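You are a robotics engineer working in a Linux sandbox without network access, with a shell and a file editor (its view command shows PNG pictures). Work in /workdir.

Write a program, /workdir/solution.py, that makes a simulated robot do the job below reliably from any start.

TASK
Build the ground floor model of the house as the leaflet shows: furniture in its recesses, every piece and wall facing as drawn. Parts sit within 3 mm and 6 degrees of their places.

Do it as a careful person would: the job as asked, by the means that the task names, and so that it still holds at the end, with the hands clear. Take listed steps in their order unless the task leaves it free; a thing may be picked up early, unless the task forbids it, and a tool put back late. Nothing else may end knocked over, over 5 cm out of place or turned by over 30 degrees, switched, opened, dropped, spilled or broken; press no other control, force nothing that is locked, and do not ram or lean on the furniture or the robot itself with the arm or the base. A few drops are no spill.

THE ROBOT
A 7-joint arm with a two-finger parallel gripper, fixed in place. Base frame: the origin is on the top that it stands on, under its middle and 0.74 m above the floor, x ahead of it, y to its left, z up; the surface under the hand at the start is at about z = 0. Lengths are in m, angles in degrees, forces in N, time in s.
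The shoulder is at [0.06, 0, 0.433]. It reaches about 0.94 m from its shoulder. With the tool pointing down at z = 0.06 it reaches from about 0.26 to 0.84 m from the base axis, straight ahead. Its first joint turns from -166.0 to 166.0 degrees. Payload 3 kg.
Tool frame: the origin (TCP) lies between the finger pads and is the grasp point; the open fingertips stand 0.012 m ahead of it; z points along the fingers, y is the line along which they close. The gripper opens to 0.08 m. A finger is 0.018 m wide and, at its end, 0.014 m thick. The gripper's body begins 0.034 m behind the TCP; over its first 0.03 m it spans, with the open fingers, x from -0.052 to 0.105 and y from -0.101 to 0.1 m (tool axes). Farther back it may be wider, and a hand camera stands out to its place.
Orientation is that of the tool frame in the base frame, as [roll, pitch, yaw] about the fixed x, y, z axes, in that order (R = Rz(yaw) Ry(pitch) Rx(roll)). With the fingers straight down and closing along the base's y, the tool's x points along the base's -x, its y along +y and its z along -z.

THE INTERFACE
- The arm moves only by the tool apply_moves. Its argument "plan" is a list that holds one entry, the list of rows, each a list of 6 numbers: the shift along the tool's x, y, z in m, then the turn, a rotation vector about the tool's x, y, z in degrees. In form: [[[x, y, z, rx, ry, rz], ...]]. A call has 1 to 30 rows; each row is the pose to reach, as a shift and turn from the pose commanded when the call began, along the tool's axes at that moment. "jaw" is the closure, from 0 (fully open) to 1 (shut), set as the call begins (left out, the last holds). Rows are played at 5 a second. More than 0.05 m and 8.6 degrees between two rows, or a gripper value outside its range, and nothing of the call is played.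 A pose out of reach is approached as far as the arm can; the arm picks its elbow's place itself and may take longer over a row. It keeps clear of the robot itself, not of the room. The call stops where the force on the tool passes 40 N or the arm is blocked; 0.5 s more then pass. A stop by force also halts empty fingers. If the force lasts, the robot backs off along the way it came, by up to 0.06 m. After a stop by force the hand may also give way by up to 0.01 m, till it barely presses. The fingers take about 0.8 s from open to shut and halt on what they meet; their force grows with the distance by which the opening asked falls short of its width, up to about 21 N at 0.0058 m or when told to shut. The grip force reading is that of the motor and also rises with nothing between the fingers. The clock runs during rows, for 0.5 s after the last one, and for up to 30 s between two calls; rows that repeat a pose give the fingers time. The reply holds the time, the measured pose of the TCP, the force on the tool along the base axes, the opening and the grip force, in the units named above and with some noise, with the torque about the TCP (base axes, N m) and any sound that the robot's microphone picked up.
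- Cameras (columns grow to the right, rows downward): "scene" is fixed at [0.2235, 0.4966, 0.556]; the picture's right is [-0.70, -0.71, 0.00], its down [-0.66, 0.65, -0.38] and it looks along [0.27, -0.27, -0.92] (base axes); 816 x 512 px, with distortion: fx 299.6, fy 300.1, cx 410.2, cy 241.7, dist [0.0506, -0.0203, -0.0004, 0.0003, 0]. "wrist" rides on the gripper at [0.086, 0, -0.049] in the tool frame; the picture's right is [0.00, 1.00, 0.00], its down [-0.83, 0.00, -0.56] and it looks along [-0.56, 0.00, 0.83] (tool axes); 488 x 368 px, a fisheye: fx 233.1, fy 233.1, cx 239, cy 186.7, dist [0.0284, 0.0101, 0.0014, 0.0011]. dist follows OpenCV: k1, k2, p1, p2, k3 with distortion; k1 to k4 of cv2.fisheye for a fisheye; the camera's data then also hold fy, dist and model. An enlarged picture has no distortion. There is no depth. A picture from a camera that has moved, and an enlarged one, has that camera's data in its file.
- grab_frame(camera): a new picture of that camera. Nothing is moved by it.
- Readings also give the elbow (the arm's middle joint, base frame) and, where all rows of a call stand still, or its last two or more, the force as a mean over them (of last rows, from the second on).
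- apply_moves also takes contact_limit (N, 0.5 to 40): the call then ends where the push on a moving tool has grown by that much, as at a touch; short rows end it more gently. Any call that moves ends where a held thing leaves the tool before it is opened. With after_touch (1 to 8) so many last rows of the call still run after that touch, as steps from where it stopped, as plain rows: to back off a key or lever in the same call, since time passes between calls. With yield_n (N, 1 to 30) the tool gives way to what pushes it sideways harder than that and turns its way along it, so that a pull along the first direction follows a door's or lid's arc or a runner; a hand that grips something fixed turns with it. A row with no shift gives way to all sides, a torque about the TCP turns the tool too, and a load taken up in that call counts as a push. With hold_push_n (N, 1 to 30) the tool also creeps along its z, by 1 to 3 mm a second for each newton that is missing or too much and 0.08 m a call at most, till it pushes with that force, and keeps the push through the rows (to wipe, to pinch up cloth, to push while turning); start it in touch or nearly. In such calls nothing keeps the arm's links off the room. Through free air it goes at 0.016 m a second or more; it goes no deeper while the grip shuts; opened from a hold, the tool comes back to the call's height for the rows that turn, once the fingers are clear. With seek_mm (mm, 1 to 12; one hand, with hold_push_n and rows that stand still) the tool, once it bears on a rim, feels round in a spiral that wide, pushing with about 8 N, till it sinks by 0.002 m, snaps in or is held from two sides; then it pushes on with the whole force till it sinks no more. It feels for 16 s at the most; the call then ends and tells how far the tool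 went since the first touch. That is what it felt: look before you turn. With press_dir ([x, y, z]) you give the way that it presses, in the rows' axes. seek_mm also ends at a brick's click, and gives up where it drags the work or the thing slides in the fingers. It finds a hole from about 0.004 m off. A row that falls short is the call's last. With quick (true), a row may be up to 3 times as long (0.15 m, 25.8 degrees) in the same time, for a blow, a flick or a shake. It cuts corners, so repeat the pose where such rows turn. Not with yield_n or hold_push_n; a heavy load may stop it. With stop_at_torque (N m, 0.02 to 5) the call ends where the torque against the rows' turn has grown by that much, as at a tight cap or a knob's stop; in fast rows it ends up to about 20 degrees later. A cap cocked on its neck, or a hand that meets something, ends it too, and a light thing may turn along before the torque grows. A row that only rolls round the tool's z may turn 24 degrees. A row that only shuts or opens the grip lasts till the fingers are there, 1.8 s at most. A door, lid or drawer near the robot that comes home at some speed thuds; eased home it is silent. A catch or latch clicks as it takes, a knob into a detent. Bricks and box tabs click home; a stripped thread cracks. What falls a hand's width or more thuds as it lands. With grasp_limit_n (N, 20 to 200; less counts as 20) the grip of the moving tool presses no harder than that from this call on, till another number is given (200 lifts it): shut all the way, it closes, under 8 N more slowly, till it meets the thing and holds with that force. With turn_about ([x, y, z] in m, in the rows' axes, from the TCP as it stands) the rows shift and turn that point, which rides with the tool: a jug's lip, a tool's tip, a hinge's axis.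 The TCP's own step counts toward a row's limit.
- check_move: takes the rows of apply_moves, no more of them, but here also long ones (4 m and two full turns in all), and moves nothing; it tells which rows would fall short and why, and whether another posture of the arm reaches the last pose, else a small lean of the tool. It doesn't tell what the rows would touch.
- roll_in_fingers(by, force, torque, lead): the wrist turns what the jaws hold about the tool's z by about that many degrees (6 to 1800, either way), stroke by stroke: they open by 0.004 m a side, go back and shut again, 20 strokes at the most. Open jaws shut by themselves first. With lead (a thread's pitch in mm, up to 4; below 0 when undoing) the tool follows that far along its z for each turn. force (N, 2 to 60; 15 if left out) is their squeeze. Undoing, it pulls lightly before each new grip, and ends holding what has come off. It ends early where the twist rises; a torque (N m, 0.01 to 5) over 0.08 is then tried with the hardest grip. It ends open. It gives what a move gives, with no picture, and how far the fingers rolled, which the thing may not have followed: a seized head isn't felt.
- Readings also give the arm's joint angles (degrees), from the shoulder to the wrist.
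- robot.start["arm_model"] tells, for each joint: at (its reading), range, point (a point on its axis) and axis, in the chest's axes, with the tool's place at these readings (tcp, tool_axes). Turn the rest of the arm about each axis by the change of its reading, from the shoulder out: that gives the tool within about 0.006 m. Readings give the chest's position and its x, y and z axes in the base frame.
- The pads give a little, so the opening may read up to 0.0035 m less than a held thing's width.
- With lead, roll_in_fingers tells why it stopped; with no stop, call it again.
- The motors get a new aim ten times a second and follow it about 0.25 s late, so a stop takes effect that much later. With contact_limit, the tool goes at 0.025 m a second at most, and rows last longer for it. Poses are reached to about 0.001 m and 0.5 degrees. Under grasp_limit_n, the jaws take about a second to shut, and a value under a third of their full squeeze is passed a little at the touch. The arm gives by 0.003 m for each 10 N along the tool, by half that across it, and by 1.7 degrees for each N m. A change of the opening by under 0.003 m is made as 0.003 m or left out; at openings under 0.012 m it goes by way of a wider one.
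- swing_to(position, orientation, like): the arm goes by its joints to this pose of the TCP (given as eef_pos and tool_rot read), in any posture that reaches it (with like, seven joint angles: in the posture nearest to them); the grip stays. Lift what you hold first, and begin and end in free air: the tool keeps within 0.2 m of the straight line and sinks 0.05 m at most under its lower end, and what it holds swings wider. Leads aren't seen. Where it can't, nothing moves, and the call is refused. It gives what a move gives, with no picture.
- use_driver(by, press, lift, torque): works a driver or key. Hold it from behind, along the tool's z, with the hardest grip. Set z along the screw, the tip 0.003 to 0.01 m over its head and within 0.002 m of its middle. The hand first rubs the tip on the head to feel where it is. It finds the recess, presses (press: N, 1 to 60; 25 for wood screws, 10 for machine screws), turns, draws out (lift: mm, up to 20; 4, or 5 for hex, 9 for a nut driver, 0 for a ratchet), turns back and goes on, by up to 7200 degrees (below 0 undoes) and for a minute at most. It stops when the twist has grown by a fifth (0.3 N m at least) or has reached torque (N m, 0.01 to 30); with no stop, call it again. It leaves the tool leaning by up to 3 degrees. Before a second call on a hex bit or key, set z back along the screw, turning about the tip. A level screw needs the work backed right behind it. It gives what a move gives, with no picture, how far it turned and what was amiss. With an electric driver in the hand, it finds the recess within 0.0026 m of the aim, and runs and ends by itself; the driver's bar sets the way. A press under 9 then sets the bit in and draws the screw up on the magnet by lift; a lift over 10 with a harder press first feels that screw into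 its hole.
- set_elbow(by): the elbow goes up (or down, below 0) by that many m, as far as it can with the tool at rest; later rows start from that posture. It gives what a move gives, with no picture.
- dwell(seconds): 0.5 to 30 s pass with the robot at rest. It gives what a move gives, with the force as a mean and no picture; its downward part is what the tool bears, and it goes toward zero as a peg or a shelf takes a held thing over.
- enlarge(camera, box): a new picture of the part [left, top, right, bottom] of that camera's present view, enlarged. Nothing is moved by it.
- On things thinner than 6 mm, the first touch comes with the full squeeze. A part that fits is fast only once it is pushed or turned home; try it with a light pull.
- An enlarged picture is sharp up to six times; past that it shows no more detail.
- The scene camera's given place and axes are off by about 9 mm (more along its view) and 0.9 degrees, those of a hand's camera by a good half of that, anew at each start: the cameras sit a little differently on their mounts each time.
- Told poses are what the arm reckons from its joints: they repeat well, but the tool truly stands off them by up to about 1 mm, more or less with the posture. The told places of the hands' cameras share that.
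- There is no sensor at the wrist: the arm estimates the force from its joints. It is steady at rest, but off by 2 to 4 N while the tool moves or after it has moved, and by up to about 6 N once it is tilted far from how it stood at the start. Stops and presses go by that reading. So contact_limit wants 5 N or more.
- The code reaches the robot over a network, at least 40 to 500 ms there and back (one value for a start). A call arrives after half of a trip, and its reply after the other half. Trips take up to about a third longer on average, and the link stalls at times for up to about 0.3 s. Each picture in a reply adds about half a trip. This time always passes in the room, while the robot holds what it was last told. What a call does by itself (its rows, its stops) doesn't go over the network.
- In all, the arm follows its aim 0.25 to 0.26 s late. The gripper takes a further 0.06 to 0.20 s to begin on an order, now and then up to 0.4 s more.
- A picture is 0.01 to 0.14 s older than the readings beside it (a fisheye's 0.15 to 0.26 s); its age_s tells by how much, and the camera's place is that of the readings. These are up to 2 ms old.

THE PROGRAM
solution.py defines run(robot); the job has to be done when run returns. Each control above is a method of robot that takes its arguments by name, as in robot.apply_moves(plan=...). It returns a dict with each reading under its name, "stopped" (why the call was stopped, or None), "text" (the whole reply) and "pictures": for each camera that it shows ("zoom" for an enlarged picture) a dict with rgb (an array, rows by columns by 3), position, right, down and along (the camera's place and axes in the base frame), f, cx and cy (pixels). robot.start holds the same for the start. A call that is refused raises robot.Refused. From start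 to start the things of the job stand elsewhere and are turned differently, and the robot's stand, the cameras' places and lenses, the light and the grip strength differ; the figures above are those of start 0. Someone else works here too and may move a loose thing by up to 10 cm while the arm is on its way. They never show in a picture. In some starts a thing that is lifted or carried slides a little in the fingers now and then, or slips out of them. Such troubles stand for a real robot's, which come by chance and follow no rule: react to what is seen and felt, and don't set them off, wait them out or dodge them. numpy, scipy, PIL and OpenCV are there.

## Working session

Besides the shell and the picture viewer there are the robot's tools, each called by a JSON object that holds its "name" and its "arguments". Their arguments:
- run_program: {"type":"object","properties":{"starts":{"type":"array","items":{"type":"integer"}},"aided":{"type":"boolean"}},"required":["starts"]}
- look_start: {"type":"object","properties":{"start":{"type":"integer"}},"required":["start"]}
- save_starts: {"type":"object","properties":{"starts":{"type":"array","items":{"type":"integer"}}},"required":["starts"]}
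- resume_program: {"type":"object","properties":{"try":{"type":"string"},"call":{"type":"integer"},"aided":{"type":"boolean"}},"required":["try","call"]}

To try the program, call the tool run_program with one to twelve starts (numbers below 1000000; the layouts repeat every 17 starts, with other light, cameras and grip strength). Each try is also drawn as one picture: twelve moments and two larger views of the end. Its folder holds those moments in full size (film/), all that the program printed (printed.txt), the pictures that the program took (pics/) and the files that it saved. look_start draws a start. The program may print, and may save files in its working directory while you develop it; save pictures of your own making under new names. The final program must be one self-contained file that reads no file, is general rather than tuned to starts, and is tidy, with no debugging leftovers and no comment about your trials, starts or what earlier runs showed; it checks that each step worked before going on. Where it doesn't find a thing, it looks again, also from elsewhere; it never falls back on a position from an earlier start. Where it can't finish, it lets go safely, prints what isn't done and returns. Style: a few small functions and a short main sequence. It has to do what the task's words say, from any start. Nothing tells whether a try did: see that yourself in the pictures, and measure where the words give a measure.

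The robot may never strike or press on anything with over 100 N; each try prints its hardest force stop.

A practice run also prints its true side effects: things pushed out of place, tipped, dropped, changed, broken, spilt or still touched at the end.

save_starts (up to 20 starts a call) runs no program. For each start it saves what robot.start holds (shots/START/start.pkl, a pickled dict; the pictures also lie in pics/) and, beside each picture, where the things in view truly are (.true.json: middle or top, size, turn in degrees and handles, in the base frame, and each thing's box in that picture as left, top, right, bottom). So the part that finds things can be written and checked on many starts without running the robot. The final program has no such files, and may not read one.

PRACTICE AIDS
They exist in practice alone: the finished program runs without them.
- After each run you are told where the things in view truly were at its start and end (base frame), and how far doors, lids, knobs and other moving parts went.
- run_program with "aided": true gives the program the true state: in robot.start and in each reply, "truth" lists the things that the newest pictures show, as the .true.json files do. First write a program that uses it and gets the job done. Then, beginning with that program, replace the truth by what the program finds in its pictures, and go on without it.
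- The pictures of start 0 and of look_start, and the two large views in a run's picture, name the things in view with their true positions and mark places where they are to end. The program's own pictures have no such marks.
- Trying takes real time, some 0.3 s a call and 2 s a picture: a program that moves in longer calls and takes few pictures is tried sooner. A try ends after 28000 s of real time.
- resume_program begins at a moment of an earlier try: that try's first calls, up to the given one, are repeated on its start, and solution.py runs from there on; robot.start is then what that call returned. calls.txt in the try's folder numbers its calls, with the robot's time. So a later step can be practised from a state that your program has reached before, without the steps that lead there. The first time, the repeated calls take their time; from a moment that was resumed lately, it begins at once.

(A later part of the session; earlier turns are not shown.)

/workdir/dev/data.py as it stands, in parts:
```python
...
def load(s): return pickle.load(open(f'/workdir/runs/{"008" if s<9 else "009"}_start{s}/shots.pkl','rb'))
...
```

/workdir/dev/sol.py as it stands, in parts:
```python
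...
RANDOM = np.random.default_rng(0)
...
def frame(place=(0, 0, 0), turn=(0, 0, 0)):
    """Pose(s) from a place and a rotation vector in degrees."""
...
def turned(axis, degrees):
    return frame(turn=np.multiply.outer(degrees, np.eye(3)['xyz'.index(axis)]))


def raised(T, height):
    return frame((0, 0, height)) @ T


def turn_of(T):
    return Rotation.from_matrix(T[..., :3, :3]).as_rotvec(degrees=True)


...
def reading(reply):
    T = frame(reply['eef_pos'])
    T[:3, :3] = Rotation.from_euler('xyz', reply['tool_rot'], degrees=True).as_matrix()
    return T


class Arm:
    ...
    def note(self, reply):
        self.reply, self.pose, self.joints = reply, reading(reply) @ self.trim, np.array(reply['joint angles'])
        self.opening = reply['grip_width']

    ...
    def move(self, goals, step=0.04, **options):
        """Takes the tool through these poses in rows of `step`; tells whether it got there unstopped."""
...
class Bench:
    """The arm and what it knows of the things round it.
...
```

```bash
cd /workdir && cat > /tmp/t1.py <<'E'
import sys; sys.path.insert(0,'/workdir/dev')
from sol import *
import pickle
np.set_printoptions(suppress=True, linewidth=200, precision=2)
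o=pickle.load(open('/workdir/runs/013_start10/track.pkl','rb'))
G0=o[0][1]
prev=None
for t,G,P,j in o:
    if prev is not None:
        r=inv(prev[1])@P; c=inv(prev[0])@G
        if t=='jump' or norm(r[:3,3])>3e-4 or norm(turn_of(r))>.1:
            print(t[-4:], P[:3,3]*1e3, Rotation.from_matrix(P[:3,:3]).as_euler('xyz',degrees=True), '| step',r[:3,3]*1e3, turn_of(r),'| cmd',c[:3,3]*1e3,turn_of(c))
    prev=G,P
E
python3 /tmp/t1.py; head -c 1500 runs/013*/calls.txt
```

```text
eep0 [451.1 279.9 159.9] [ 179.8    0.1 -160.3] | step [-0.94 -0.34 -0.2 ] [-0. -0. -0.] | cmd [-0.16 -0.06  0.  ] [ 0. -0.  0.]
eep0 [452.  279.8 159.7] [ 179.8    0.1 -160.3] | step [-0.78 -0.49  0.2 ] [-0. -0. -0.] | cmd [-0.16 -0.06  0.  ] [ 0. -0.  0.]
eep0 [453.1 279.4 159.8] [ 179.8    0.1 -160.3] | step [-0.9  -0.75 -0.  ] [-0. -0. -0.] | cmd [-0.16 -0.06  0.  ] [ 0. -0.  0.]
eep0 [454.  279.4 159.6] [ 179.8    0.1 -160.3] | step [-0.85 -0.3   0.2 ] [-0. -0. -0.] | cmd [-0.16 -0.06  0.  ] [ 0. -0.  0.]
eep0 [451.4 279.5 160.6] [ 179.8    0.1 -160.3] | step [ 2.41  0.97 -1.  ] [-0. -0. -0.] | cmd [2.56 0.93 0.  ] [ 0. -0.  0.]
eep1 [451.4 280.6 160.5] [ 179.8    0.1 -160.3] | step [-0.28  1.07  0.1 ] [-0. -0. -0.] | cmd [-0.06  0.16  0.  ] [ 0. -0.  0.]
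eep1 [450.9 281.8 160.6] [ 179.8    0.1 -160.3] | step [ 0.07  1.3  -0.1 ] [-0. -0. -0.] | cmd [-0.06  0.16  0.  ] [ 0. -0.  0.]
eep1 [451.  282.8 160.5] [ 179.8    0.1 -160.3] | step [-0.43  0.91  0.1 ] [-0. -0. -0.] | cmd [-0.06  0.16  0.  ] [ 0. -0.  0.]
eep1 [451.6 279.7 160.4] [ 179.8    0.1 -160.3] | step [ 0.57 -3.09  0.09] [-0. -0. -0.] | cmd [ 0.93 -2.56  0.  ] [ 0. -0.  0.]
eep2 [451.5 279.7 161.3] [ 179.8    0.1 -160.3] | step [ 0.03 -0.09 -0.9 ] [-0. -0. -0.] | cmd [ 0.    0.   -0.17] [ 0. -0.  0.]
eep2 [451.6 279.8 162.3] [ 179.8    0.1 -160.3] | step [-0.1  -0.03 -1.  ] [-0. -0. -0.] | cmd [ 0.    0.   -0.17] [ 0. -0.  0.]
eep2 [451.5 279.8 163. ] [ 179.8    0.1 -160.3] | step [ 0.13 -0.06 -0.7 ] [-0. -0. -0.] | cmd [ 0.    0.   -0.17] [ 0. -0.  0.]
eep2 [451.6 279.7 160.8] [ 179.8    0.1 -160.3] | step [-0.02 -0.23  2.3 ] [-0. -0. -0.] | cmd [0.   0.   2.72] [ 0. -0.  0.]
eep3 [451.6 279.6 160.8] [ 179.3    0.3 -159.8] | step [ 0.03 -0.09 -0.  ] [-0.5 -0.2 -0.5] | cmd [0. 0. 0.] [-0.08 -0.03  0.  ]
eep3 [451.6 279.5 160.8] [ 178.9    0.6 -159.8] | step [ 0.03 -0.09 -0.  ] [-0.4 -0.3 -0. ] | cmd [0. 0. 0.] [-0.08 -0.03  0.  ]
eep3 [451.6 279.6 160.6] [ 180.     0.  -159.8] | step [-0.03  0.09  0.1 ] [1.1  0.6  0.01] | cmd [0. 0. 0.] [1.35 0.49 0.  ]
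eep4 [451.5 279.7 160.6] [ 179.7   -0.5 -159.8] | step [0.15 0.16 0.1 ] [-0.3  0.5  0. ] | cmd [-0. -0.  0.] [-0.03  0.08 -0.  ]
eep4 [451.6 279.8 160.6] [ 179.9   -1.1 -159.8] | step [-0.13  0.06 -0.  ] [0.2 0.6 0. ] | cmd [0. 0. 0.] [-0.03  0.08  0.  ]
eep4 [451.4 279.7 160.6] [ 180.     0.  -159.8] | step [0.32 0.01 0.01] [ 0.1 -1.1 -0. ] | cmd [0. 0. 0.] [ 0.49 -1.35  0.  ]
eep5 [451.4 279.7 160.6] [-180.     0.  -159.3] | step [ 0. -0.  0.] [ 0.   0.  -0.5] | cmd [-0. -0.  0.] [-0.    0.   -0.09]
eep5 [451.4 279.7 160.5] [-180.     0.  -158.8] | step [0.  0.  0.1] [ 0.   0.  -0.5] | cmd [0. 0. 0.] [-0.    0.   -0.09]
eep5 [451.4 279.7 160.5] [-180.     0.  -159.8] | step [0. 0. 0.] [-0.  0.  1.] | cmd [ 0. -0.  0.] [0.   0.   1.44]
jump [450.9 277.4 166.6] [ 177.3   -1.9 -162.4] | step [ 1.26 -1.99 -6.1 ] [-2.74  1.84  2.64] | cmd [ 1.64 -2.76 -5.51] [-2.9   1.88  2.48]
jump [449.5 282.4 160.3] [-177.5   -1.7 -157.2] | step [-0.39  4.89  6.53] [ 5.36 -0.19 -5.2 ] | cmd [-0.33  5.22  6.29] [ 5.6   0.03 -5.37]
jump [449.4 273.1 157.8] [ 178.2   -1.8 -160.3] | step [ 3.62 -8.41  2.98] [-4.39  0.12  3.1 ] | cmd [ 3.36 -8.07  2.71] [-4.62  0.24  3.15]
jump [453.8 279.8 166.2] [ 178.    -1.1 -160.8] | step [-6.13  5.09 -8.44] [-0.21 -0.72  0.48] | cmd [-6.35  4.98 -8.5 ] [-0.32 -1.17  0.61]
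jump [451.  278.4 154.9] [-176.9   -0.8 -160.8] | step [ 2.89 -0.8  11.34] [ 5.1 -0.3  0. ] | cmd [ 3.57 -0.98 11.66] [5.14 0.05 0.07]
jump [449.9 278.  164.9] [-178.2   -0.1 -158.8] | step [ 1.31 -0.56 -9.97] [-1.28 -0.78 -1.97] | cmd [  1.07  -0.47 -10.32] [-1.54 -1.   -2.03]
jump [449.6 284.3 155.7] [ 179.2   -0.2 -158.9] | step [-2.01  6.27  9.  ] [-2.6  0.1  0.1] | cmd [-2.58  6.18  9.44] [-2.18  0.26  0.06]
jump [450.5 277.7 161.6] [-177.6    1.6 -160.7] | step [ 1.56 -6.4  -5.98] [ 3.22 -1.77  1.83] | cmd [ 1.47 -6.5  -6.6 ] [ 3.21 -2.05  1.8 ]
jump [454.8 285.4 157. ] [ 178.5   -2.3 -157.5] | step [-6.47  6.04  4.53] [-3.88  3.87 -3.23] | cmd [-5.91  6.21  4.67] [-3.93  3.85 -3.41]
jump [454.9 276.8 161. ] [-178.1    1.3 -157.5] | step [ 3.36 -7.88 -4.08] [ 3.4  -3.6   0.01] | cmd [ 3.56 -7.92 -4.13] [ 3.43 -3.8  -0.03]
jump [454.  276.7 165.5] [-179.5    1.5 -161. ] | step [ 0.77  0.1  -4.52] [-1.31 -0.13  3.5 ] | cmd [ 0.67  0.48 -4.35] [-1.25  0.44  3.73]
jump [452.7 286.1 162.3] [ 177.8   -0.7 -162.7] | step [-1.75  9.34  3.17] [-2.69  2.17  1.73] | cmd [-2.23  8.99  3.27] [-2.81  2.01  1.55]
jump [449.9 285.3 160.5] [ 179.6   -0.4 -163.2] | step [ 2.89 -0.    1.84] [ 1.8  -0.31  0.49] | cmd [ 2.87 -0.05  1.66] [ 1.91 -0.1   0.42]
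jump [446.3 278.  157.4] [-179.8   -0.2 -161.8] | step [ 5.53 -5.97  3.1 ] [ 0.61 -0.2  -1.4 ] | cmd [ 5.75 -6.27  3.12] [ 0.43 -0.55 -1.26]
jump [451.5 283.  158.3] [-177.3    2.3 -161.3] | step [-6.5   3.12 -0.93] [ 2.49 -2.51 -0.44] | cmd [-6.31  3.48 -0.58] [ 2.57 -2.52 -0.34]
jump [445.  283.2 166. ] [-177.7   -2.7 -162.6] | step [ 5.78  1.9  -8.04] [-0.4   5.05  1.08] | cmd [ 5.87  2.27 -8.71] [-0.32  5.23  1.26]
jump [453.3 286.5 155.7] [-178.1    0.1 -158.5] | step [-9.38  1.06  9.83] [-0.31 -2.95 -3.99] | cmd [-9.84  0.91 10.  ] [-0.21 -3.08 -4.3 ]
jump [445.8 283.6 163.2] [-179.5    0.5 -162.5] | step [ 8.03 -0.2  -7.51] [-1.38 -0.32  4.01] | cmd [ 7.84 -0.62 -7.48] [-1.69 -0.18  4.2 ]
jump [455.6 284.6 158.9] [ 177.    -1.1 -157.1] | step [-9.61 -1.95  4.4 ] [-3.47  1.72 -5.36] | cmd [-9.21 -1.87  4.24] [-3.04  1.72 -5.48]
jump [448.1 279.3 155.2] [ 177.6   -1.9 -157.6] | step [ 8.9  -2.16  3.76] [0.59 0.78 0.54] | cmd [ 8.65 -2.38  3.85] [0.2  0.73 0.32]
jump [453.  280.1 155.2] [-179.3    1.5 -158.6] | step [-4.83 -1.12 -0.21] [ 3.1  -3.41  0.95] | cmd [-4.93 -1.23  0.22] [ 3.04 -3.45  1.02]
jump [447.7 275.9 165.2] [ 179.    -0.3 -160.2] | step [  6.2   -2.1  -10.14] [-1.68  1.8   1.6 ] | cmd [  6.33  -2.35 -10.24] [-1.65  1.95  1.89]
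jump [447.7 279.5 163.1] [ 179.7   -1.8 -160.6] | step [-1.23  3.35  2.15] [0.69 1.5  0.42] | cmd [-0.94  3.98  2.05] [0.75 1.38 0.45]
jump [446.6 276.6 160.1] [-179.5   -2.2 -157.9] | step [ 1.91 -2.39  3.05] [ 0.89  0.4  -2.7 ] | cmd [ 1.66 -2.34  3.21] [ 1.14  0.19 -2.87]
jump [450.4 285.3 166.3] [-178.     0.6 -162.1] | step [-6.55  6.57 -6.51] [ 1.44 -2.71  4.26] | cmd [-6.64  6.18 -6.42] [ 1.35 -2.55  4.14]
jump [457.3 280.9 165. ] [-178.9    1.5 -161.1] | step [-5.2  -6.26  1.57] [-0.92 -0.93 -0.98] | cmd [-4.98 -6.35  0.69] [-1.04 -0.84 -0.74]
jump [447.8 273.8 156.2] [ 177.4    0.8 -159.8] | step [11.51 -3.48  8.57] [-3.73  0.72 -1.29] | cmd [11.37 -2.95  9.21] [-3.57  0.67 -1.6 ]
jump [449.  285.2 157.7] [ 178.8    1.5 -162.1] | step [-5.08 10.34 -0.96] [ 1.45 -0.78  2.28] | cmd [-5.54 10.19 -0.53] [ 1.51 -0.72  2.57]
jump [446.8 278.5 162.6] [-176.9    1.  -157.9] | step [ 4.02 -5.59 -5.13] [ 4.21  0.43 -4.21] | cmd [ 4.37 -5.66 -5.4 ] [ 4.07  0.24 -4.13]
jump [445.3 281.8 158.8] [-177.3   -2.5 -161.6] | step [0.21 3.82 3.6 ] [-0.45  3.68  3.52] | cmd [-0.07  3.81  3.69] [-0.25  3.74  3.3 ]
1 3.4 s apply_moves
2 4.8 s apply_moves
3 6.1 s apply_moves
4 7.5 s apply_moves
5 8.9 s apply_moves
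6 10.2 s apply_moves
7 11.6 s apply_moves
8 12.9 s apply_moves
9 14.3 s apply_moves
10 15.7 s apply_moves
11 17.0 s apply_moves
12 18.4 s apply_moves
13 19.7 s apply_moves
14 21.1 s apply_moves
15 22.4 s apply_moves
16 23.8 s apply_moves
17 25.2 s apply_moves
18 26.5 s apply_moves
19 27.9 s apply_moves
20 29.3 s apply_moves
21 30.6 s apply_moves
22 31.9 s apply_moves
23 33.3 s apply_moves
24 34.6 s apply_moves
25 36.0 s apply_moves
26 37.4 s apply_moves
27 38.7 s apply_moves
28 40.0 s apply_moves
29 41.4 s apply_moves
30 42.7 s apply_moves
31 44.1 s apply_moves
32 45.4 s apply_moves
33 46.8 s apply_moves
34 48.2 s apply_moves
35 49.6 s apply_moves
36 50.9 s apply_moves
37 52.3 s apply_moves
38 53.6 s apply_moves
39 55.0 s apply_moves
40 56.4 s apply_moves
41 57.7 s apply_moves
42 59.1 s apply_moves
43 60.5 s apply_moves
44 61.8 s apply_moves
45 63.1 s apply_moves
46 64.5 s apply_moves
47 65.8 s apply_moves
48 67.2 s apply_moves
49 68.6 s apply_moves
50 70.0 s apply_moves
51 71.4 s apply_moves
52 72.8 s apply_moves
53 74.1 s apply_moves
54 75.4 s apply_moves
55 76.8 s apply_moves
56 78.1 s apply_moves
57 79.5 s apply_moves
58 80.8 s apply_moves
59 82.2 s apply_moves
60 83.6 s apply_moves
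61 84.9 s apply_moves
62 86.3 s apply_moves
63 87.6 s apply_moves
64 89.0 s apply_moves
65 90.3 s apply_moves
66 91.7 s apply_moves
67 93.0 s apply_moves
68 94.4 s apply_moves
69 95.7 s apply_mo
```

```bash
cd /workdir && cat > /tmp/t1.py <<'E'
import sys; sys.path.insert(0,'/workdir/dev')
from sol import *
import pickle
np.set_printoptions(suppress=True, linewidth=200, precision=2)
o=pickle.load(open('/workdir/runs/013_start10/track.pkl','rb'))
G0=o[0][1]
def d(T): return np.r_[(T[:3,3]-G0[:3,3])*1e3, turn_of(T@inv(G0))]
for t,G,P,j in o:
    if t in('travel','sweep0','sweep5','sweep3'): print(t[-4:], d(G), d(P), j)
E
python3 /tmp/t1.py; ls runs/012*; cat runs/012*/printed.txt | head -50; tail -25 runs/012*/solution.py
```

```text
avel [ 0.  0.  0. -0.  0. -0.] [ 0.1  -0.1  -0.3   0.22 -0.03 -0.3 ] [ 34.7  20.1   0.9 140.4  -0.3  19.3  16. ]
eep0 [ 0.17  0.    0.   -0.    0.   -0.  ] [ 0.1  -0.1  -0.3   0.22 -0.03 -0.3 ] [ 34.7  20.1   0.9 140.4  -0.3  19.3  16.1]
eep0 [ 0.34  0.    0.   -0.    0.   -0.  ] [ 0.1  -0.1  -0.3   0.22 -0.03 -0.3 ] [ 34.7  20.1   0.9 140.4  -0.3  19.3  16.1]
eep0 [ 0.51  0.    0.   -0.    0.   -0.  ] [ 1.1  -0.1  -0.1   0.22 -0.03 -0.3 ] [ 34.6  20.2   0.9 140.3  -0.3  19.4  16. ]
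eep0 [ 0.68  0.    0.   -0.    0.   -0.  ] [ 1.1   0.   -0.1   0.22 -0.03 -0.3 ] [ 34.6  20.2   0.9 140.3  -0.3  19.4  16. ]
eep0 [ 0.85  0.    0.   -0.    0.   -0.  ] [ 1.1  -0.1  -0.1   0.22 -0.03 -0.3 ] [ 34.6  20.2   0.9 140.3  -0.3  19.4  16. ]
eep0 [ 1.02  0.    0.   -0.    0.   -0.  ] [ 1.1   0.   -0.1   0.22 -0.03 -0.3 ] [ 34.6  20.2   0.9 140.3  -0.3  19.4  16. ]
eep0 [ 1.19  0.    0.   -0.    0.   -0.  ] [ 2.   -0.2  -0.3   0.22 -0.03 -0.3 ] [ 34.5  20.3   0.9 140.2  -0.3  19.4  15.9]
eep0 [ 1.36  0.    0.   -0.    0.   -0.  ] [ 2.   -0.2  -0.2   0.22 -0.03 -0.3 ] [ 34.5  20.3   0.9 140.2  -0.3  19.4  15.9]
eep0 [ 1.53  0.    0.   -0.    0.   -0.  ] [ 2.   -0.2  -0.2   0.22 -0.03 -0.3 ] [ 34.5  20.3   0.9 140.2  -0.3  19.4  15.9]
eep0 [ 1.7  0.   0.  -0.   0.  -0. ] [ 2.   -0.2  -0.2   0.22 -0.03 -0.3 ] [ 34.5  20.3   0.9 140.2  -0.3  19.4  15.9]
eep0 [ 1.87  0.    0.   -0.    0.   -0.  ] [ 2.   -0.2  -0.2   0.22 -0.03 -0.3 ] [ 34.5  20.3   0.9 140.2  -0.3  19.4  15.9]
eep0 [ 2.04  0.    0.   -0.    0.   -0.  ] [ 3.1  -0.6  -0.2   0.22 -0.03 -0.3 ] [ 34.4  20.4   0.9 140.   -0.3  19.5  15.8]
eep0 [ 2.21  0.    0.   -0.    0.   -0.  ] [ 3.1  -0.6  -0.2   0.22 -0.03 -0.3 ] [ 34.4  20.4   0.9 140.   -0.3  19.5  15.8]
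eep0 [ 2.38  0.    0.   -0.    0.   -0.  ] [ 3.1  -0.6  -0.2   0.22 -0.03 -0.3 ] [ 34.4  20.4   0.9 140.   -0.3  19.5  15.8]
eep0 [ 2.55  0.    0.   -0.    0.   -0.  ] [ 3.1  -0.6  -0.2   0.22 -0.03 -0.3 ] [ 34.4  20.4   0.9 140.   -0.3  19.5  15.8]
eep0 [ 2.72  0.    0.   -0.    0.   -0.  ] [ 4.   -0.6  -0.4   0.22 -0.03 -0.3 ] [ 34.4  20.4   0.9 139.9  -0.3  19.6  15.7]
eep0 [ 0.  0.  0. -0.  0. -0.] [ 1.4  -0.5   0.6   0.22 -0.03 -0.3 ] [ 34.5  20.1   0.9 140.3  -0.3  19.5  15.9]
eep3 [ 0.    0.    0.    0.09 -0.    0.  ] [ 1.6  -0.3   0.8   0.22 -0.03 -0.3 ] [ 34.5  20.1   0.9 140.2  -0.3  19.5  16. ]
eep3 [ 0.    0.    0.    0.18 -0.    0.  ] [ 1.6  -0.3   0.8   0.22 -0.03 -0.3 ] [ 34.5  20.1   0.9 140.2  -0.3  19.5  16. ]
eep3 [ 0.    0.    0.    0.27 -0.    0.  ] [ 1.6  -0.3   0.8   0.22 -0.03 -0.3 ] [ 34.5  20.1   0.9 140.2  -0.3  19.5  16. ]
eep3 [ 0.    0.    0.    0.36 -0.    0.  ] [ 1.6  -0.3   0.8   0.22 -0.03 -0.3 ] [ 34.5  20.1   0.9 140.2  -0.3  19.5  16. ]
eep3 [ 0.    0.    0.    0.45 -0.    0.  ] [ 1.6  -0.3   0.8   0.22 -0.03 -0.3 ] [ 34.5  20.1   0.9 140.2  -0.3  19.5  16. ]
eep3 [0.   0.   0.   0.54 0.   0.  ] [ 1.6  -0.3   0.8   0.22 -0.03 -0.3 ] [ 34.5  20.1   0.9 140.2  -0.3  19.5  16. ]
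eep3 [ 0.    0.    0.    0.63 -0.   -0.  ] [ 1.6  -0.4   0.8   0.76 -0.04  0.2 ] [ 33.9  20.1   1.5 140.5   0.2  19.   14.9]
eep3 [ 0.    0.    0.    0.72 -0.    0.  ] [ 1.6  -0.4   0.8   0.76 -0.04  0.2 ] [ 33.9  20.1   1.5 140.5   0.2  19.   14.9]
eep3 [0.   0.   0.   0.81 0.   0.  ] [ 1.6  -0.4   0.8   0.76 -0.04  0.2 ] [ 33.9  20.1   1.5 140.5   0.2  19.   14.9]
eep3 [0.  0.  0.  0.9 0.  0. ] [ 1.6  -0.4   0.8   0.76 -0.04  0.2 ] [ 33.9  20.1   1.5 140.5   0.2  19.   14.9]
eep3 [ 0.    0.    0.    0.99 -0.    0.  ] [ 1.6  -0.4   0.8   0.76 -0.04  0.2 ] [ 33.9  20.1   1.5 140.5   0.2  19.   14.9]
eep3 [ 0.    0.    0.    1.08 -0.    0.  ] [ 1.6  -0.4   0.8   0.76 -0.04  0.2 ] [ 33.9  20.1   1.5 140.5   0.2  19.   14.9]
eep3 [ 0.    0.    0.    1.17 -0.   -0.  ] [ 1.6  -0.5   0.8   1.24 -0.19  0.21] [ 33.3  20.    2.  140.7   0.7  18.4  14.3]
eep3 [ 0.    0.    0.    1.26  0.   -0.  ] [ 1.6  -0.5   0.7   1.24 -0.19  0.21] [ 33.3  20.1   2.  140.7   0.7  18.4  14.3]
eep3 [ 0.    0.    0.    1.35 -0.    0.  ] [ 1.6  -0.5   0.7   1.24 -0.19  0.21] [ 33.3  20.1   2.  140.7   0.7  18.4  14.3]
eep3 [ 0.    0.    0.    1.44 -0.    0.  ] [ 1.6  -0.5   0.7   1.24 -0.19  0.21] [ 33.3  20.1   2.  140.7   0.7  18.4  14.3]
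eep3 [ 0.  0.  0. -0.  0. -0.] [ 1.6 -0.4  0.6  0.   0.   0.2] [ 34.6  20.2   0.8 140.2  -0.7  19.7  15.8]
eep5 [0.   0.   0.   0.   0.   0.09] [ 1.4 -0.3  0.6  0.   0.   0.2] [ 34.6  20.2   0.8 140.2  -0.7  19.7  15.8]
eep5 [0.   0.   0.   0.   0.   0.18] [ 1.4 -0.3  0.6  0.   0.   0.2] [ 34.6  20.2   0.8 140.2  -0.7  19.7  15.8]
eep5 [ 0.    0.    0.   -0.    0.    0.27] [ 1.4 -0.3  0.6  0.   0.   0.2] [ 34.6  20.2   0.8 140.2  -0.7  19.7  15.8]
eep5 [0.   0.   0.   0.   0.   0.36] [ 1.4 -0.3  0.6  0.   0.   0.2] [ 34.6  20.2   0.8 140.2  -0.7  19.7  15.8]
eep5 [ 0.    0.    0.   -0.    0.    0.45] [ 1.4 -0.3  0.6  0.   0.   0.2] [ 34.6  20.2   0.8 140.2  -0.7  19.7  15.8]
eep5 [ 0.    0.    0.   -0.    0.    0.54] [ 1.4 -0.3  0.6  0.   0.   0.2] [ 34.6  20.2   0.8 140.2  -0.7  19.7  15.8]
eep5 [0.   0.   0.   0.   0.   0.63] [ 1.4 -0.3  0.6  0.   0.   0.7] [ 34.5  20.2   0.9 140.2  -0.8  19.7  15.4]
eep5 [ 0.    0.    0.   -0.    0.    0.72] [ 1.4 -0.3  0.6  0.   0.   0.7] [ 34.5  20.2   0.9 140.2  -0.8  19.7  15.4]
eep5 [ 0.    0.    0.   -0.   -0.    0.81] [ 1.4 -0.3  0.6  0.   0.   0.7] [ 34.5  20.2   0.9 140.2  -0.8  19.7  15.4]
eep5 [ 0.   0.   0.  -0.   0.   0.9] [ 1.4 -0.2  0.6  0.   0.   0.7] [ 34.5  20.2   0.9 140.2  -0.8  19.7  15.4]
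eep5 [ 0.    0.    0.   -0.   -0.    0.99] [ 1.4 -0.3  0.6  0.   0.   0.7] [ 34.5  20.2   0.9 140.2  -0.8  19.7  15.4]
eep5 [ 0.    0.    0.   -0.   -0.    1.08] [ 1.4 -0.3  0.5 -0.   0.   1.2] [ 34.4  20.2   1.  140.2  -0.9  19.7  15. ]
eep5 [ 0.    0.    0.   -0.    0.    1.17] [ 1.4 -0.3  0.6 -0.   0.   1.2] [ 34.4  20.2   1.  140.2  -0.9  19.7  15. ]
eep5 [ 0.    0.    0.   -0.    0.    1.26] [ 1.4 -0.3  0.6 -0.   0.   1.2] [ 34.4  20.2   1.  140.2  -0.9  19.7  15. ]
eep5 [ 0.    0.    0.   -0.   -0.    1.35] [ 1.4 -0.3  0.6 -0.   0.   1.2] [ 34.4  20.2   1.  140.2  -0.9  19.7  15. ]
eep5 [0.   0.   0.   0.   0.   1.44] [ 1.4 -0.3  0.5 -0.   0.   1.2] [ 34.4  20.2   1.  140.2  -0.9  19.7  15. ]
eep5 [ 0.  0.  0. -0.  0. -0.] [ 1.4 -0.3  0.5 -0.   0.   0.2] [ 34.6  20.2   0.8 140.2  -0.7  19.7  15.8]
calls.txt
film
film.png
log.txt
pics
printed.txt
solution.py

np.set_printoptions(suppress=True, linewidth=200, precision=2)
def run(robot):
    B=Bench(robot); A=B.arm; F=open('log.txt','w')
    def err(G):
        d=inv(G)@A.pose; return np.r_[d[:3,3]*1000,turn_of(d)].round(2)
    def raw(rows,**k): A.note(robot.apply_moves(plan=[rows],**k))
    for place,yaw in (((0.45,0.28,0.16),20),((0.4,0.2,0.16),100)):
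        G=frame(place,(0,0,yaw))@turned('y',180)
        B.travel(G); print('travel',err(G),A.reply['text'],file=F)
        for k in range(2): A.note(robot.dwell(seconds=1)); print('dwell',err(G),file=F)
        for k in range(5): A.move(G); print('corr',err(G),file=F)
        for k in range(4): raw([[0]*6]*3); print('still',err(G),file=F)
        for k in range(8):
            G=raised(G,-.002); raw([[0,0,.001,0,0,0],[0,0,.002,0,0,0]]+[[0,0,.002,0,0,0]]*2); print('open 2mm',err(G),file=F)
        for k in range(8):
            G=raised(G,-.002); A.move(G,step=.001); print('closed 2mm',err(G),file=F)
        for k in range(6):
            G=raised(G,-.002); A.move(G,step=.001,contact_limit=7); print('closed 2mm limit',err(G),file=F)
        for k in range(8):
            raw([[0,.0002,0,0,0,0]]*4); print('y+0.2',err(G),file=F)
        for k in range(8):
            raw([[0,-.0002,0,0,0,0]]*4); print('y-0.2',err(G),file=F)
        for k in range(6):
            raw([[0,0,0,0,0,.1]]*4); print('rz+0.1',err(G),file=F)
```

```bash
cd /workdir && cut -c1-150 runs/012*/log.txt | head -75; python3 - <<'E'
import pickle,sys
sys.path.insert(0,'/workdir/dev')
L=pickle.load(open('/workdir/runs/011_start10/log.pkl','rb'))
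ev=L['events']
n=0
for i,e in enumerate(ev):
    if e[1]=='swing_to' and n<4:
        n+=1
        for k in (i-1,i,i+1): print(ev[k][0],ev[k][1],ev[k][3][:200].replace('\n',' '))
        print()
E
```

```text
travel [-0.09 -0.03 -0.1  -0.    0.1   0.2 ] time: 3.3
eef_pos: [0.4501, 0.28, 0.1601]
tool_rot: [-180.0, -0.1, -160.2]
force: [0.8, -0.9, 0.6]
mean force: [0.78, -0.69, 0.55]
ft_torque: [-0.27, -0.05, 0.06]
grip_width: 0.08
finger_force: 0.0
joint angles: [35.0, 20.1, 0.6, 140.3, -0.6, 19.8, 16.3]
elbow: [0.2119, 0.1071, 0.701]
joints allow a turn about the tool's z of: [150.0, -270.0]
chest position: [-0.0, 0.0001, 0.4329]
chest axes: [[1.0, 0.0, 0.0], [0.0, 1.0, 0.0], [0.0, 0.0, 1.0]]
dwell [-0.09 -0.03 -0.1  -0.    0.1   0.2 ]
dwell [-0.09 -0.03 -0.1  -0.    0.1   0.2 ]
corr [-0.09 -0.03  0.    0.    0.1  -0.3 ]
corr [-0.06 -0.13  0.   -0.    0.1   0.2 ]
corr [-0.15 -0.16  0.1   0.2  -0.2  -0.1 ]
corr [ 0.44  0.26  0.    0.2  -0.2  -0.1 ]
corr [-0.38 -0.14  0.1  -0.5   0.   -0.1 ]
still [-0.38 -0.14  0.   -0.5   0.   -0.1 ]
still [-0.38 -0.14  0.   -0.5   0.   -0.1 ]
still [-0.38 -0.14  0.   -0.5   0.   -0.1 ]
still [-0.38 -0.14  0.   -0.5   0.   -0.1 ]
open 2mm [-0.38 -0.14 -0.3  -0.5   0.   -0.1 ]
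open 2mm [-0.19 -0.07 -0.3  -0.5   0.   -0.1 ]
open 2mm [-0.06 -0.13  0.3  -0.5   0.   -0.1 ]
open 2mm [-0.06 -0.13 -0.3  -0.5   0.   -0.1 ]
open 2mm [-0.03 -0.22  0.   -0.5   0.   -0.1 ]
open 2mm [ 0.   0.   0.1 -0.5  0.  -0.1]
open 2mm [ 0.32 -0.31 -0.4  -0.5   0.   -0.1 ]
open 2mm [ 0.26 -0.12 -0.4  -0.5   0.   -0.1 ]
closed 2mm [ 0.03 -0.09  0.1  -0.    0.3   0.4 ]
closed 2mm [-0.22  0.03 -0.1   0.2  -0.2  -0.1 ]
closed 2mm [-0.03 -0.22  0.1   0.2  -0.2  -0.1 ]
closed 2mm [-0.38 -0.14  0.3  -0.1   0.3  -0.1 ]
closed 2mm [-0.03  0.09 -0.1  -0.1   0.3  -0.1 ]
closed 2mm [ 0.47  0.17 -0.1  -0.2  -0.3   0.3 ]
closed 2mm [-0.13  0.06  0.2   0.1  -0.1  -0.1 ]
closed 2mm [-0.25 -0.2  -0.3   0.1  -0.1  -0.1 ]
closed 2mm limit [ 0.56  0.52  0.4   0.1  -0.1  -0.1 ]
closed 2mm limit [-0.5  -0.08 -0.8  -0.2   0.3  -0.1 ]
closed 2mm limit [ 0.38  0.14  0.5   0.1  -0.1   0.4 ]
closed 2mm limit [-0.09 -0.35 -0.3   0.1  -0.1  -0.1 ]
closed 2mm limit [-0.22  0.03  0.4  -0.2   0.3  -0.1 ]
closed 2mm limit [ 0.31  0.32 -0.1   0.1  -0.1   0.  ]
y+0.2 [ 0.31  0.32 -0.2   0.1  -0.1   0.  ]
y+0.2 [ 0.31  0.32 -0.2   0.1  -0.1   0.  ]
y+0.2 [ 0.31  0.32 -0.2   0.1  -0.1   0.  ]
y+0.2 [ 0.31  0.32 -0.2   0.1  -0.1   0.  ]
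y+0.2 [-0.26  1.29  0.1   0.1  -0.1  -0.1 ]
y+0.2 [-0.26  1.29  0.1   0.1  -0.1   0.  ]
y+0.2 [-0.26  1.29  0.1   0.1  -0.1  -0.1 ]
y+0.2 [ 0.33  1.72 -0.    0.1  -0.1   0.  ]
y-0.2 [ 0.43  1.75 -0.    0.1  -0.1   0.  ]
y-0.2 [ 0.43  1.75 -0.    0.1  -0.1   0.  ]
y-0.2 [-0.29  1.38 -0.2   0.1  -0.1   0.  ]
y-0.2 [-0.29  1.38 -0.3   0.1  -0.1   0.  ]
y-0.2 [-0.21  0.56  0.3   0.1  -0.1  -0.1 ]
y-0.2 [-0.21  0.56  0.3   0.1  -0.1  -0.1 ]
y-0.2 [-0.21  0.56  0.3   0.1  -0.1  -0.1 ]
y-0.2 [-0.21  0.56  0.3   0.1  -0.1  -0.1 ]
rz+0.1 [-0.21  0.56  0.3   0.1  -0.1   0.  ]
rz+0.1 [ 0.36 -0.4  -0.    0.1  -0.1   0.5 ]
rz+0.1 [ 0.36 -0.4  -0.    0.1  -0.1   0.5 ]
rz+0.1 [ 0.36 -0.4  -0.    0.1  -0.1   0.5 ]
rz+0.1 [ 0.36 -0.4  -0.    0.1  -0.1   0.5 ]
rz+0.1 [ 0.36 -0.4  -0.    0.1  -0.1   0.5 ]
travel [-1.08 -0.8   0.6   0.3  -0.2   0.4 ] time: 102.1
eef_pos: [0.4006, 0.2012, 0.1594]
tool_rot: [-179.7, 0.2, -80.4]
force: [1.9, 0.2, 0.3]
mean force: [2.0, 0.14, 0.31]
ft_torque: [-0.19, 0.1, -0.1]
grip_width: 0.08
5 apply_moves time: 13.5 eef_pos: [0.5586, 0.0725, 0.3774] tool_rot: [-179.8, -4.4, -165.0] force: [0.1, 0.5, 0.0] mean force: [0.49, 0.14, -0.04] ft_torque: [-0.35, -0.07, -0.02] grip_width: 0.08 finger_force: 0.1
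6 swing_to time: 15.1 eef_pos: [0.5586, 0.0726, 0.3775] tool_rot: [-179.8, -4.4, -165.0] force: [0.1, 0.5, 0.1] ft_torque: [-0.35, -0.08, -0.02] grip_width: 0.08 finger_force: 0.1 joint angles: [26.4, -1.7, -17.
7 dwell time: 16.3 eef_pos: [0.5586, 0.0725, 0.3775] tool_rot: [-179.8, -4.4, -165.0] force: [0.1, 0.5, 0.0] mean force: [0.1, 0.49, 0.04] ft_torque: [-0.35, -0.08, -0.02] grip_width: 0.08 finger_force: 0.1 j

11 apply_moves time: 25.2 eef_pos: [0.2451, 0.4663, 0.3766] tool_rot: [-179.7, -4.2, -104.9] force: [1.8, 0.5, -0.3] mean force: [1.42, 0.47, -0.29] ft_torque: [-0.4, 0.18, 0.11] grip_width: 0.08 finger_force: 0.0 j
12 swing_to time: 26.5 eef_pos: [0.2451, 0.4663, 0.3765] tool_rot: [-179.7, -4.2, -104.9] force: [1.8, 0.5, -0.3] ft_torque: [-0.39, 0.18, 0.11] grip_width: 0.08 finger_force: 0.0 joint angles: [53.5, -2.1, 15.0,
13 dwell time: 27.7 eef_pos: [0.2451, 0.4663, 0.3765] tool_rot: [-179.7, -4.2, -104.9] force: [1.8, 0.5, -0.3] mean force: [1.81, 0.47, -0.26] ft_torque: [-0.4, 0.17, 0.12] grip_width: 0.08 finger_force: 0.0 j

18 apply_moves time: 46.4 eef_pos: [0.3601, 0.2629, 0.4014] tool_rot: [180.0, -14.3, 45.2] force: [0.7, -0.9, 0.2] mean force: [0.72, -0.92, 0.23] ft_torque: [-0.25, 0.0, 0.11] grip_width: 0.08 finger_force: 0.1 joi
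19 swing_to time: 47.8 eef_pos: [0.36, 0.263, 0.4015] tool_rot: [-179.9, -14.3, 45.2] force: [0.6, -0.4, 0.0] ft_torque: [-0.03, 0.01, 0.07] grip_width: 0.08 finger_force: 0.0 joint angles: [42.4, -31.3, -1.5, 15
20 dwell time: 49.0 eef_pos: [0.3599, 0.2631, 0.4016] tool_rot: [180.0, -14.3, 45.2] force: [0.6, -0.4, 0.0] mean force: [0.56, -0.39, 0.0] ft_torque: [-0.03, 0.01, 0.08] grip_width: 0.08 finger_force: 0.0 joi

22 apply_moves time: 54.7 eef_pos: [0.4463, -0.1035, 0.401] tool_rot: [-180.0, -14.1, -14.9] force: [-0.2, 0.4, 0.1] mean force: [-0.23, 0.18, -0.04] ft_torque: [-0.22, 0.02, 0.04] grip_width: 0.08 finger_force: 0.1
23 swing_to time: 56.2 eef_pos: [0.4463, -0.1033, 0.401] tool_rot: [-180.0, -14.1, -14.9] force: [-0.1, 1.2, -0.2] ft_torque: [-0.32, -0.13, -0.04] grip_width: 0.08 finger_force: 0.0 joint angles: [-16.3, -31.0, 
24 dwell time: 57.5 eef_pos: [0.4463, -0.1033, 0.4012] tool_rot: [-180.0, -14.1, -14.9] force: [-0.2, 1.2, -0.2] mean force: [-0.14, 1.21, -0.16] ft_torque: [-0.31, -0.13, -0.03] grip_width: 0.08 finger_force:
```

```bash
cd /workdir && cat > dev/hook_track.py <<'E'

np.set_printoptions(suppress=True, linewidth=200, precision=2)
def run(robot):
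    B=Bench(robot); A=B.arm
    def err(G):
        P=reading(A.reply); return np.r_[(P[:3,3]-G[:3,3])*1e3, turn_of(P@inv(G))].round(2)
    G0=frame((0.45,0.28,0.10),(0,0,20))@turned('y',180); A.move(G0)
    for k in range(14):
        s=[1,1,.3,.1][k%4]
        G=G0@frame(RANDOM.uniform(-.003,.003,3)*s,RANDOM.uniform(-1.5,1.5,3)*s)
        t=A.reply['time']
        try: A.note(robot.swing_to(position=G[:3,3].tolist(),orientation=Rotation.from_matrix(G[:3,:3]).as_euler('xyz',degrees=True).tolist(),like=A.joints.tolist()))
        except robot.Refused as e: print('refused',e); continue
        e1=err(G); t=A.reply['time']-t
        A.note(robot.dwell(seconds=.5)); e2=err(G)
        rows=inv(G)@np.array([raised(G,-h*.002) for h in range(1,9)]); rows=np.c_[rows[:,:3,3],turn_of(rows)].tolist()
        A.note(robot.apply_moves(plan=[rows+rows[-1:]*2],**({'contact_limit':7} if k%2 else {})))
        print('%.1f'%t,e1,e2,err(raised(G,-.016)))
        if k%3==0:
            rows=-np.array(rows); A.note(robot.apply_moves(plan=[rows.tolist()]))
E
./build track
```

```text
(no output)
```

{"name": "run_program", "arguments": {"starts": [10]}}

```text
start 10: the program ran to its end; ended at 85 s after 48 calls; force stops 0; side effects: none; picture: runs/014_start10/film.png
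truly, at the start (base frame, m): model base middle [0.467, 0.317, 0.009], turned -179.0 degrees; front door wall middle [0.127, 0.294, 0.04], turned 0.0 degrees; spine wall middle [0.127, 0.344, 0.04], turned 0.0 degrees; lounge wall middle [0.127, 0.394, 0.04], turned 0.0 degrees; kitchen wall middle [0.755, 0.3, 0.036], turned 0.0 degrees; patio door wall middle [0.755, 0.35, 0.036], turned 0.0 degrees; gable wall middle [0.755, 0.4, 0.036], turned 0.0 degrees; model table middle [0.232, 0.244, 0.023], turned 144.0 degrees; model kitchen middle [0.317, 0.12, 0.017], turned 77.0 degrees; model cabinet middle [0.728, 0.252, 0.037], turned -143.0 degrees; model sofa middle [0.719, 0.126, 0.017], turned 85.0 degrees; model staircase middle [0.783, 0.152, 0.031], turned 158.0 degrees; leaflet middle [0.502, 0.561, 0.133], turned 6.0 degrees; parts board middle [0.127, 0.289, 0.009], turned 0.0 degrees; parts board middle [0.755, 0.295, 0.009], turned 0.0 degrees
truly, at the end (base frame, m): model base middle [0.467, 0.317, 0.009], turned -179.0 degrees; front door wall middle [0.127, 0.294, 0.04], turned 0.0 degrees; spine wall middle [0.127, 0.344, 0.04], turned 0.0 degrees; lounge wall middle [0.127, 0.394, 0.04], turned 0.0 degrees; kitchen wall middle [0.755, 0.3, 0.036], turned 0.0 degrees; patio door wall middle [0.755, 0.35, 0.036], turned 0.0 degrees; gable wall middle [0.755, 0.4, 0.036], turned 0.0 degrees; model table middle [0.232, 0.244, 0.023], turned 144.0 degrees; model kitchen middle [0.317, 0.12, 0.017], turned 77.0 degrees; model cabinet middle [0.728, 0.252, 0.037], turned -143.0 degrees; model sofa middle [0.719, 0.126, 0.017], turned 85.0 degrees; model staircase middle [0.783, 0.152, 0.031], turned 158.0 degrees; leaflet middle [0.502, 0.561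, 0.133], turned 6.0 degrees; parts board middle [0.755, 0.295, 0.009], turned 0.0 degrees; parts board middle [0.127, 0.289, 0.009], turned 0.0 degrees
1.1 [ 0.7   0.18  0.35 -0.08  0.12 -0.07] [ 0.3   0.28 -0.15 -0.08  0.12  0.03] [-0.2   0.08 -0.35 -0.08  0.12  0.03]
1.0 [ 0.47  0.22 -0.04 -0.02  0.03  0.02] [ 0.47  0.32  0.16  0.02 -0.06  0.02] [ 0.07  0.02 -0.24  0.11 -0.03  0.02]
1.0 [-0.28 -0.19  0.71  0.12 -0.3   0.14] [-0.18 -0.19  0.51  0.12 -0.3   0.14] [ 0.32  0.01 -0.19  0.12 -0.3   0.14]
1.0 [-0.23 -0.6  -0.08  0.19  0.02  0.14] [-0.13 -0.5  -0.18  0.19  0.02  0.14] [-0.13  0.1   0.02  0.19  0.02  0.14]
1.0 [ 0.21  0.49 -0.12  0.03  0.06  0.06] [ 0.31  0.49 -0.02  0.03  0.06  0.06] [ 0.31 -0.11  0.38  0.03  0.06  0.06]
1.0 [ 0.03 -0.59  0.11  0.24  0.11  0.13] [-0.07 -0.49  0.01  0.15  0.08  0.03] [-0.17 -0.09 -0.19  0.15  0.08  0.03]
1.0 [-0.88 -0.27  0.18 -0.06 -0.2   0.04] [-0.48  0.03  0.08 -0.16 -0.23  0.04] [ 0.12  0.23  0.18 -0.06 -0.2   0.04]
1.0 [-0.48 -0.09 -0.17  0.12  0.02  0.24] [-0.48 -0.09 -0.27  0.02 -0.01  0.24] [-0.18  0.01 -0.37  0.12  0.02  0.24]
1.1 [ 0.04  0.27  0.22 -0.17 -0.09 -0.33] [ 0.14  0.27  0.22 -0.17 -0.09 -0.33] [ 0.44 -0.33  0.02 -0.17 -0.09 -0.33]
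1.0 [-0.34  0.24  0.6   0.06  0.13  0.15] [-0.24  0.44  0.4   0.06  0.13  0.15] [ 0.06 -0.06  0.3   0.06  0.13  0.15]
1.0 [0.35 0.05 0.26 0.13 0.14 0.16] [ 0.15 -0.15 -0.14  0.13  0.14  0.16] [ 0.15 -0.15 -0.04  0.13  0.14  0.16]
1.1 [-0.28  0.29  0.02  0.03 -0.14  0.23] [ 0.12  0.09 -0.18  0.03 -0.14  0.13] [-0.08 -0.11 -0.28  0.03 -0.14  0.13]
1.0 [-0.6   0.01 -0.3   0.16  0.09  0.08] [-0.1   0.11 -0.4   0.16  0.09  0.18] [-0.1   0.01 -0.2   0.16  0.09  0.18]
1.1 [-0.15 -0.55 -0.15  0.21 -0.02  0.06] [-0.35 -0.15 -0.15  0.15 -0.15  0.06] [ 0.05 -0.15 -0.25  0.24 -0.11  0.06]
```

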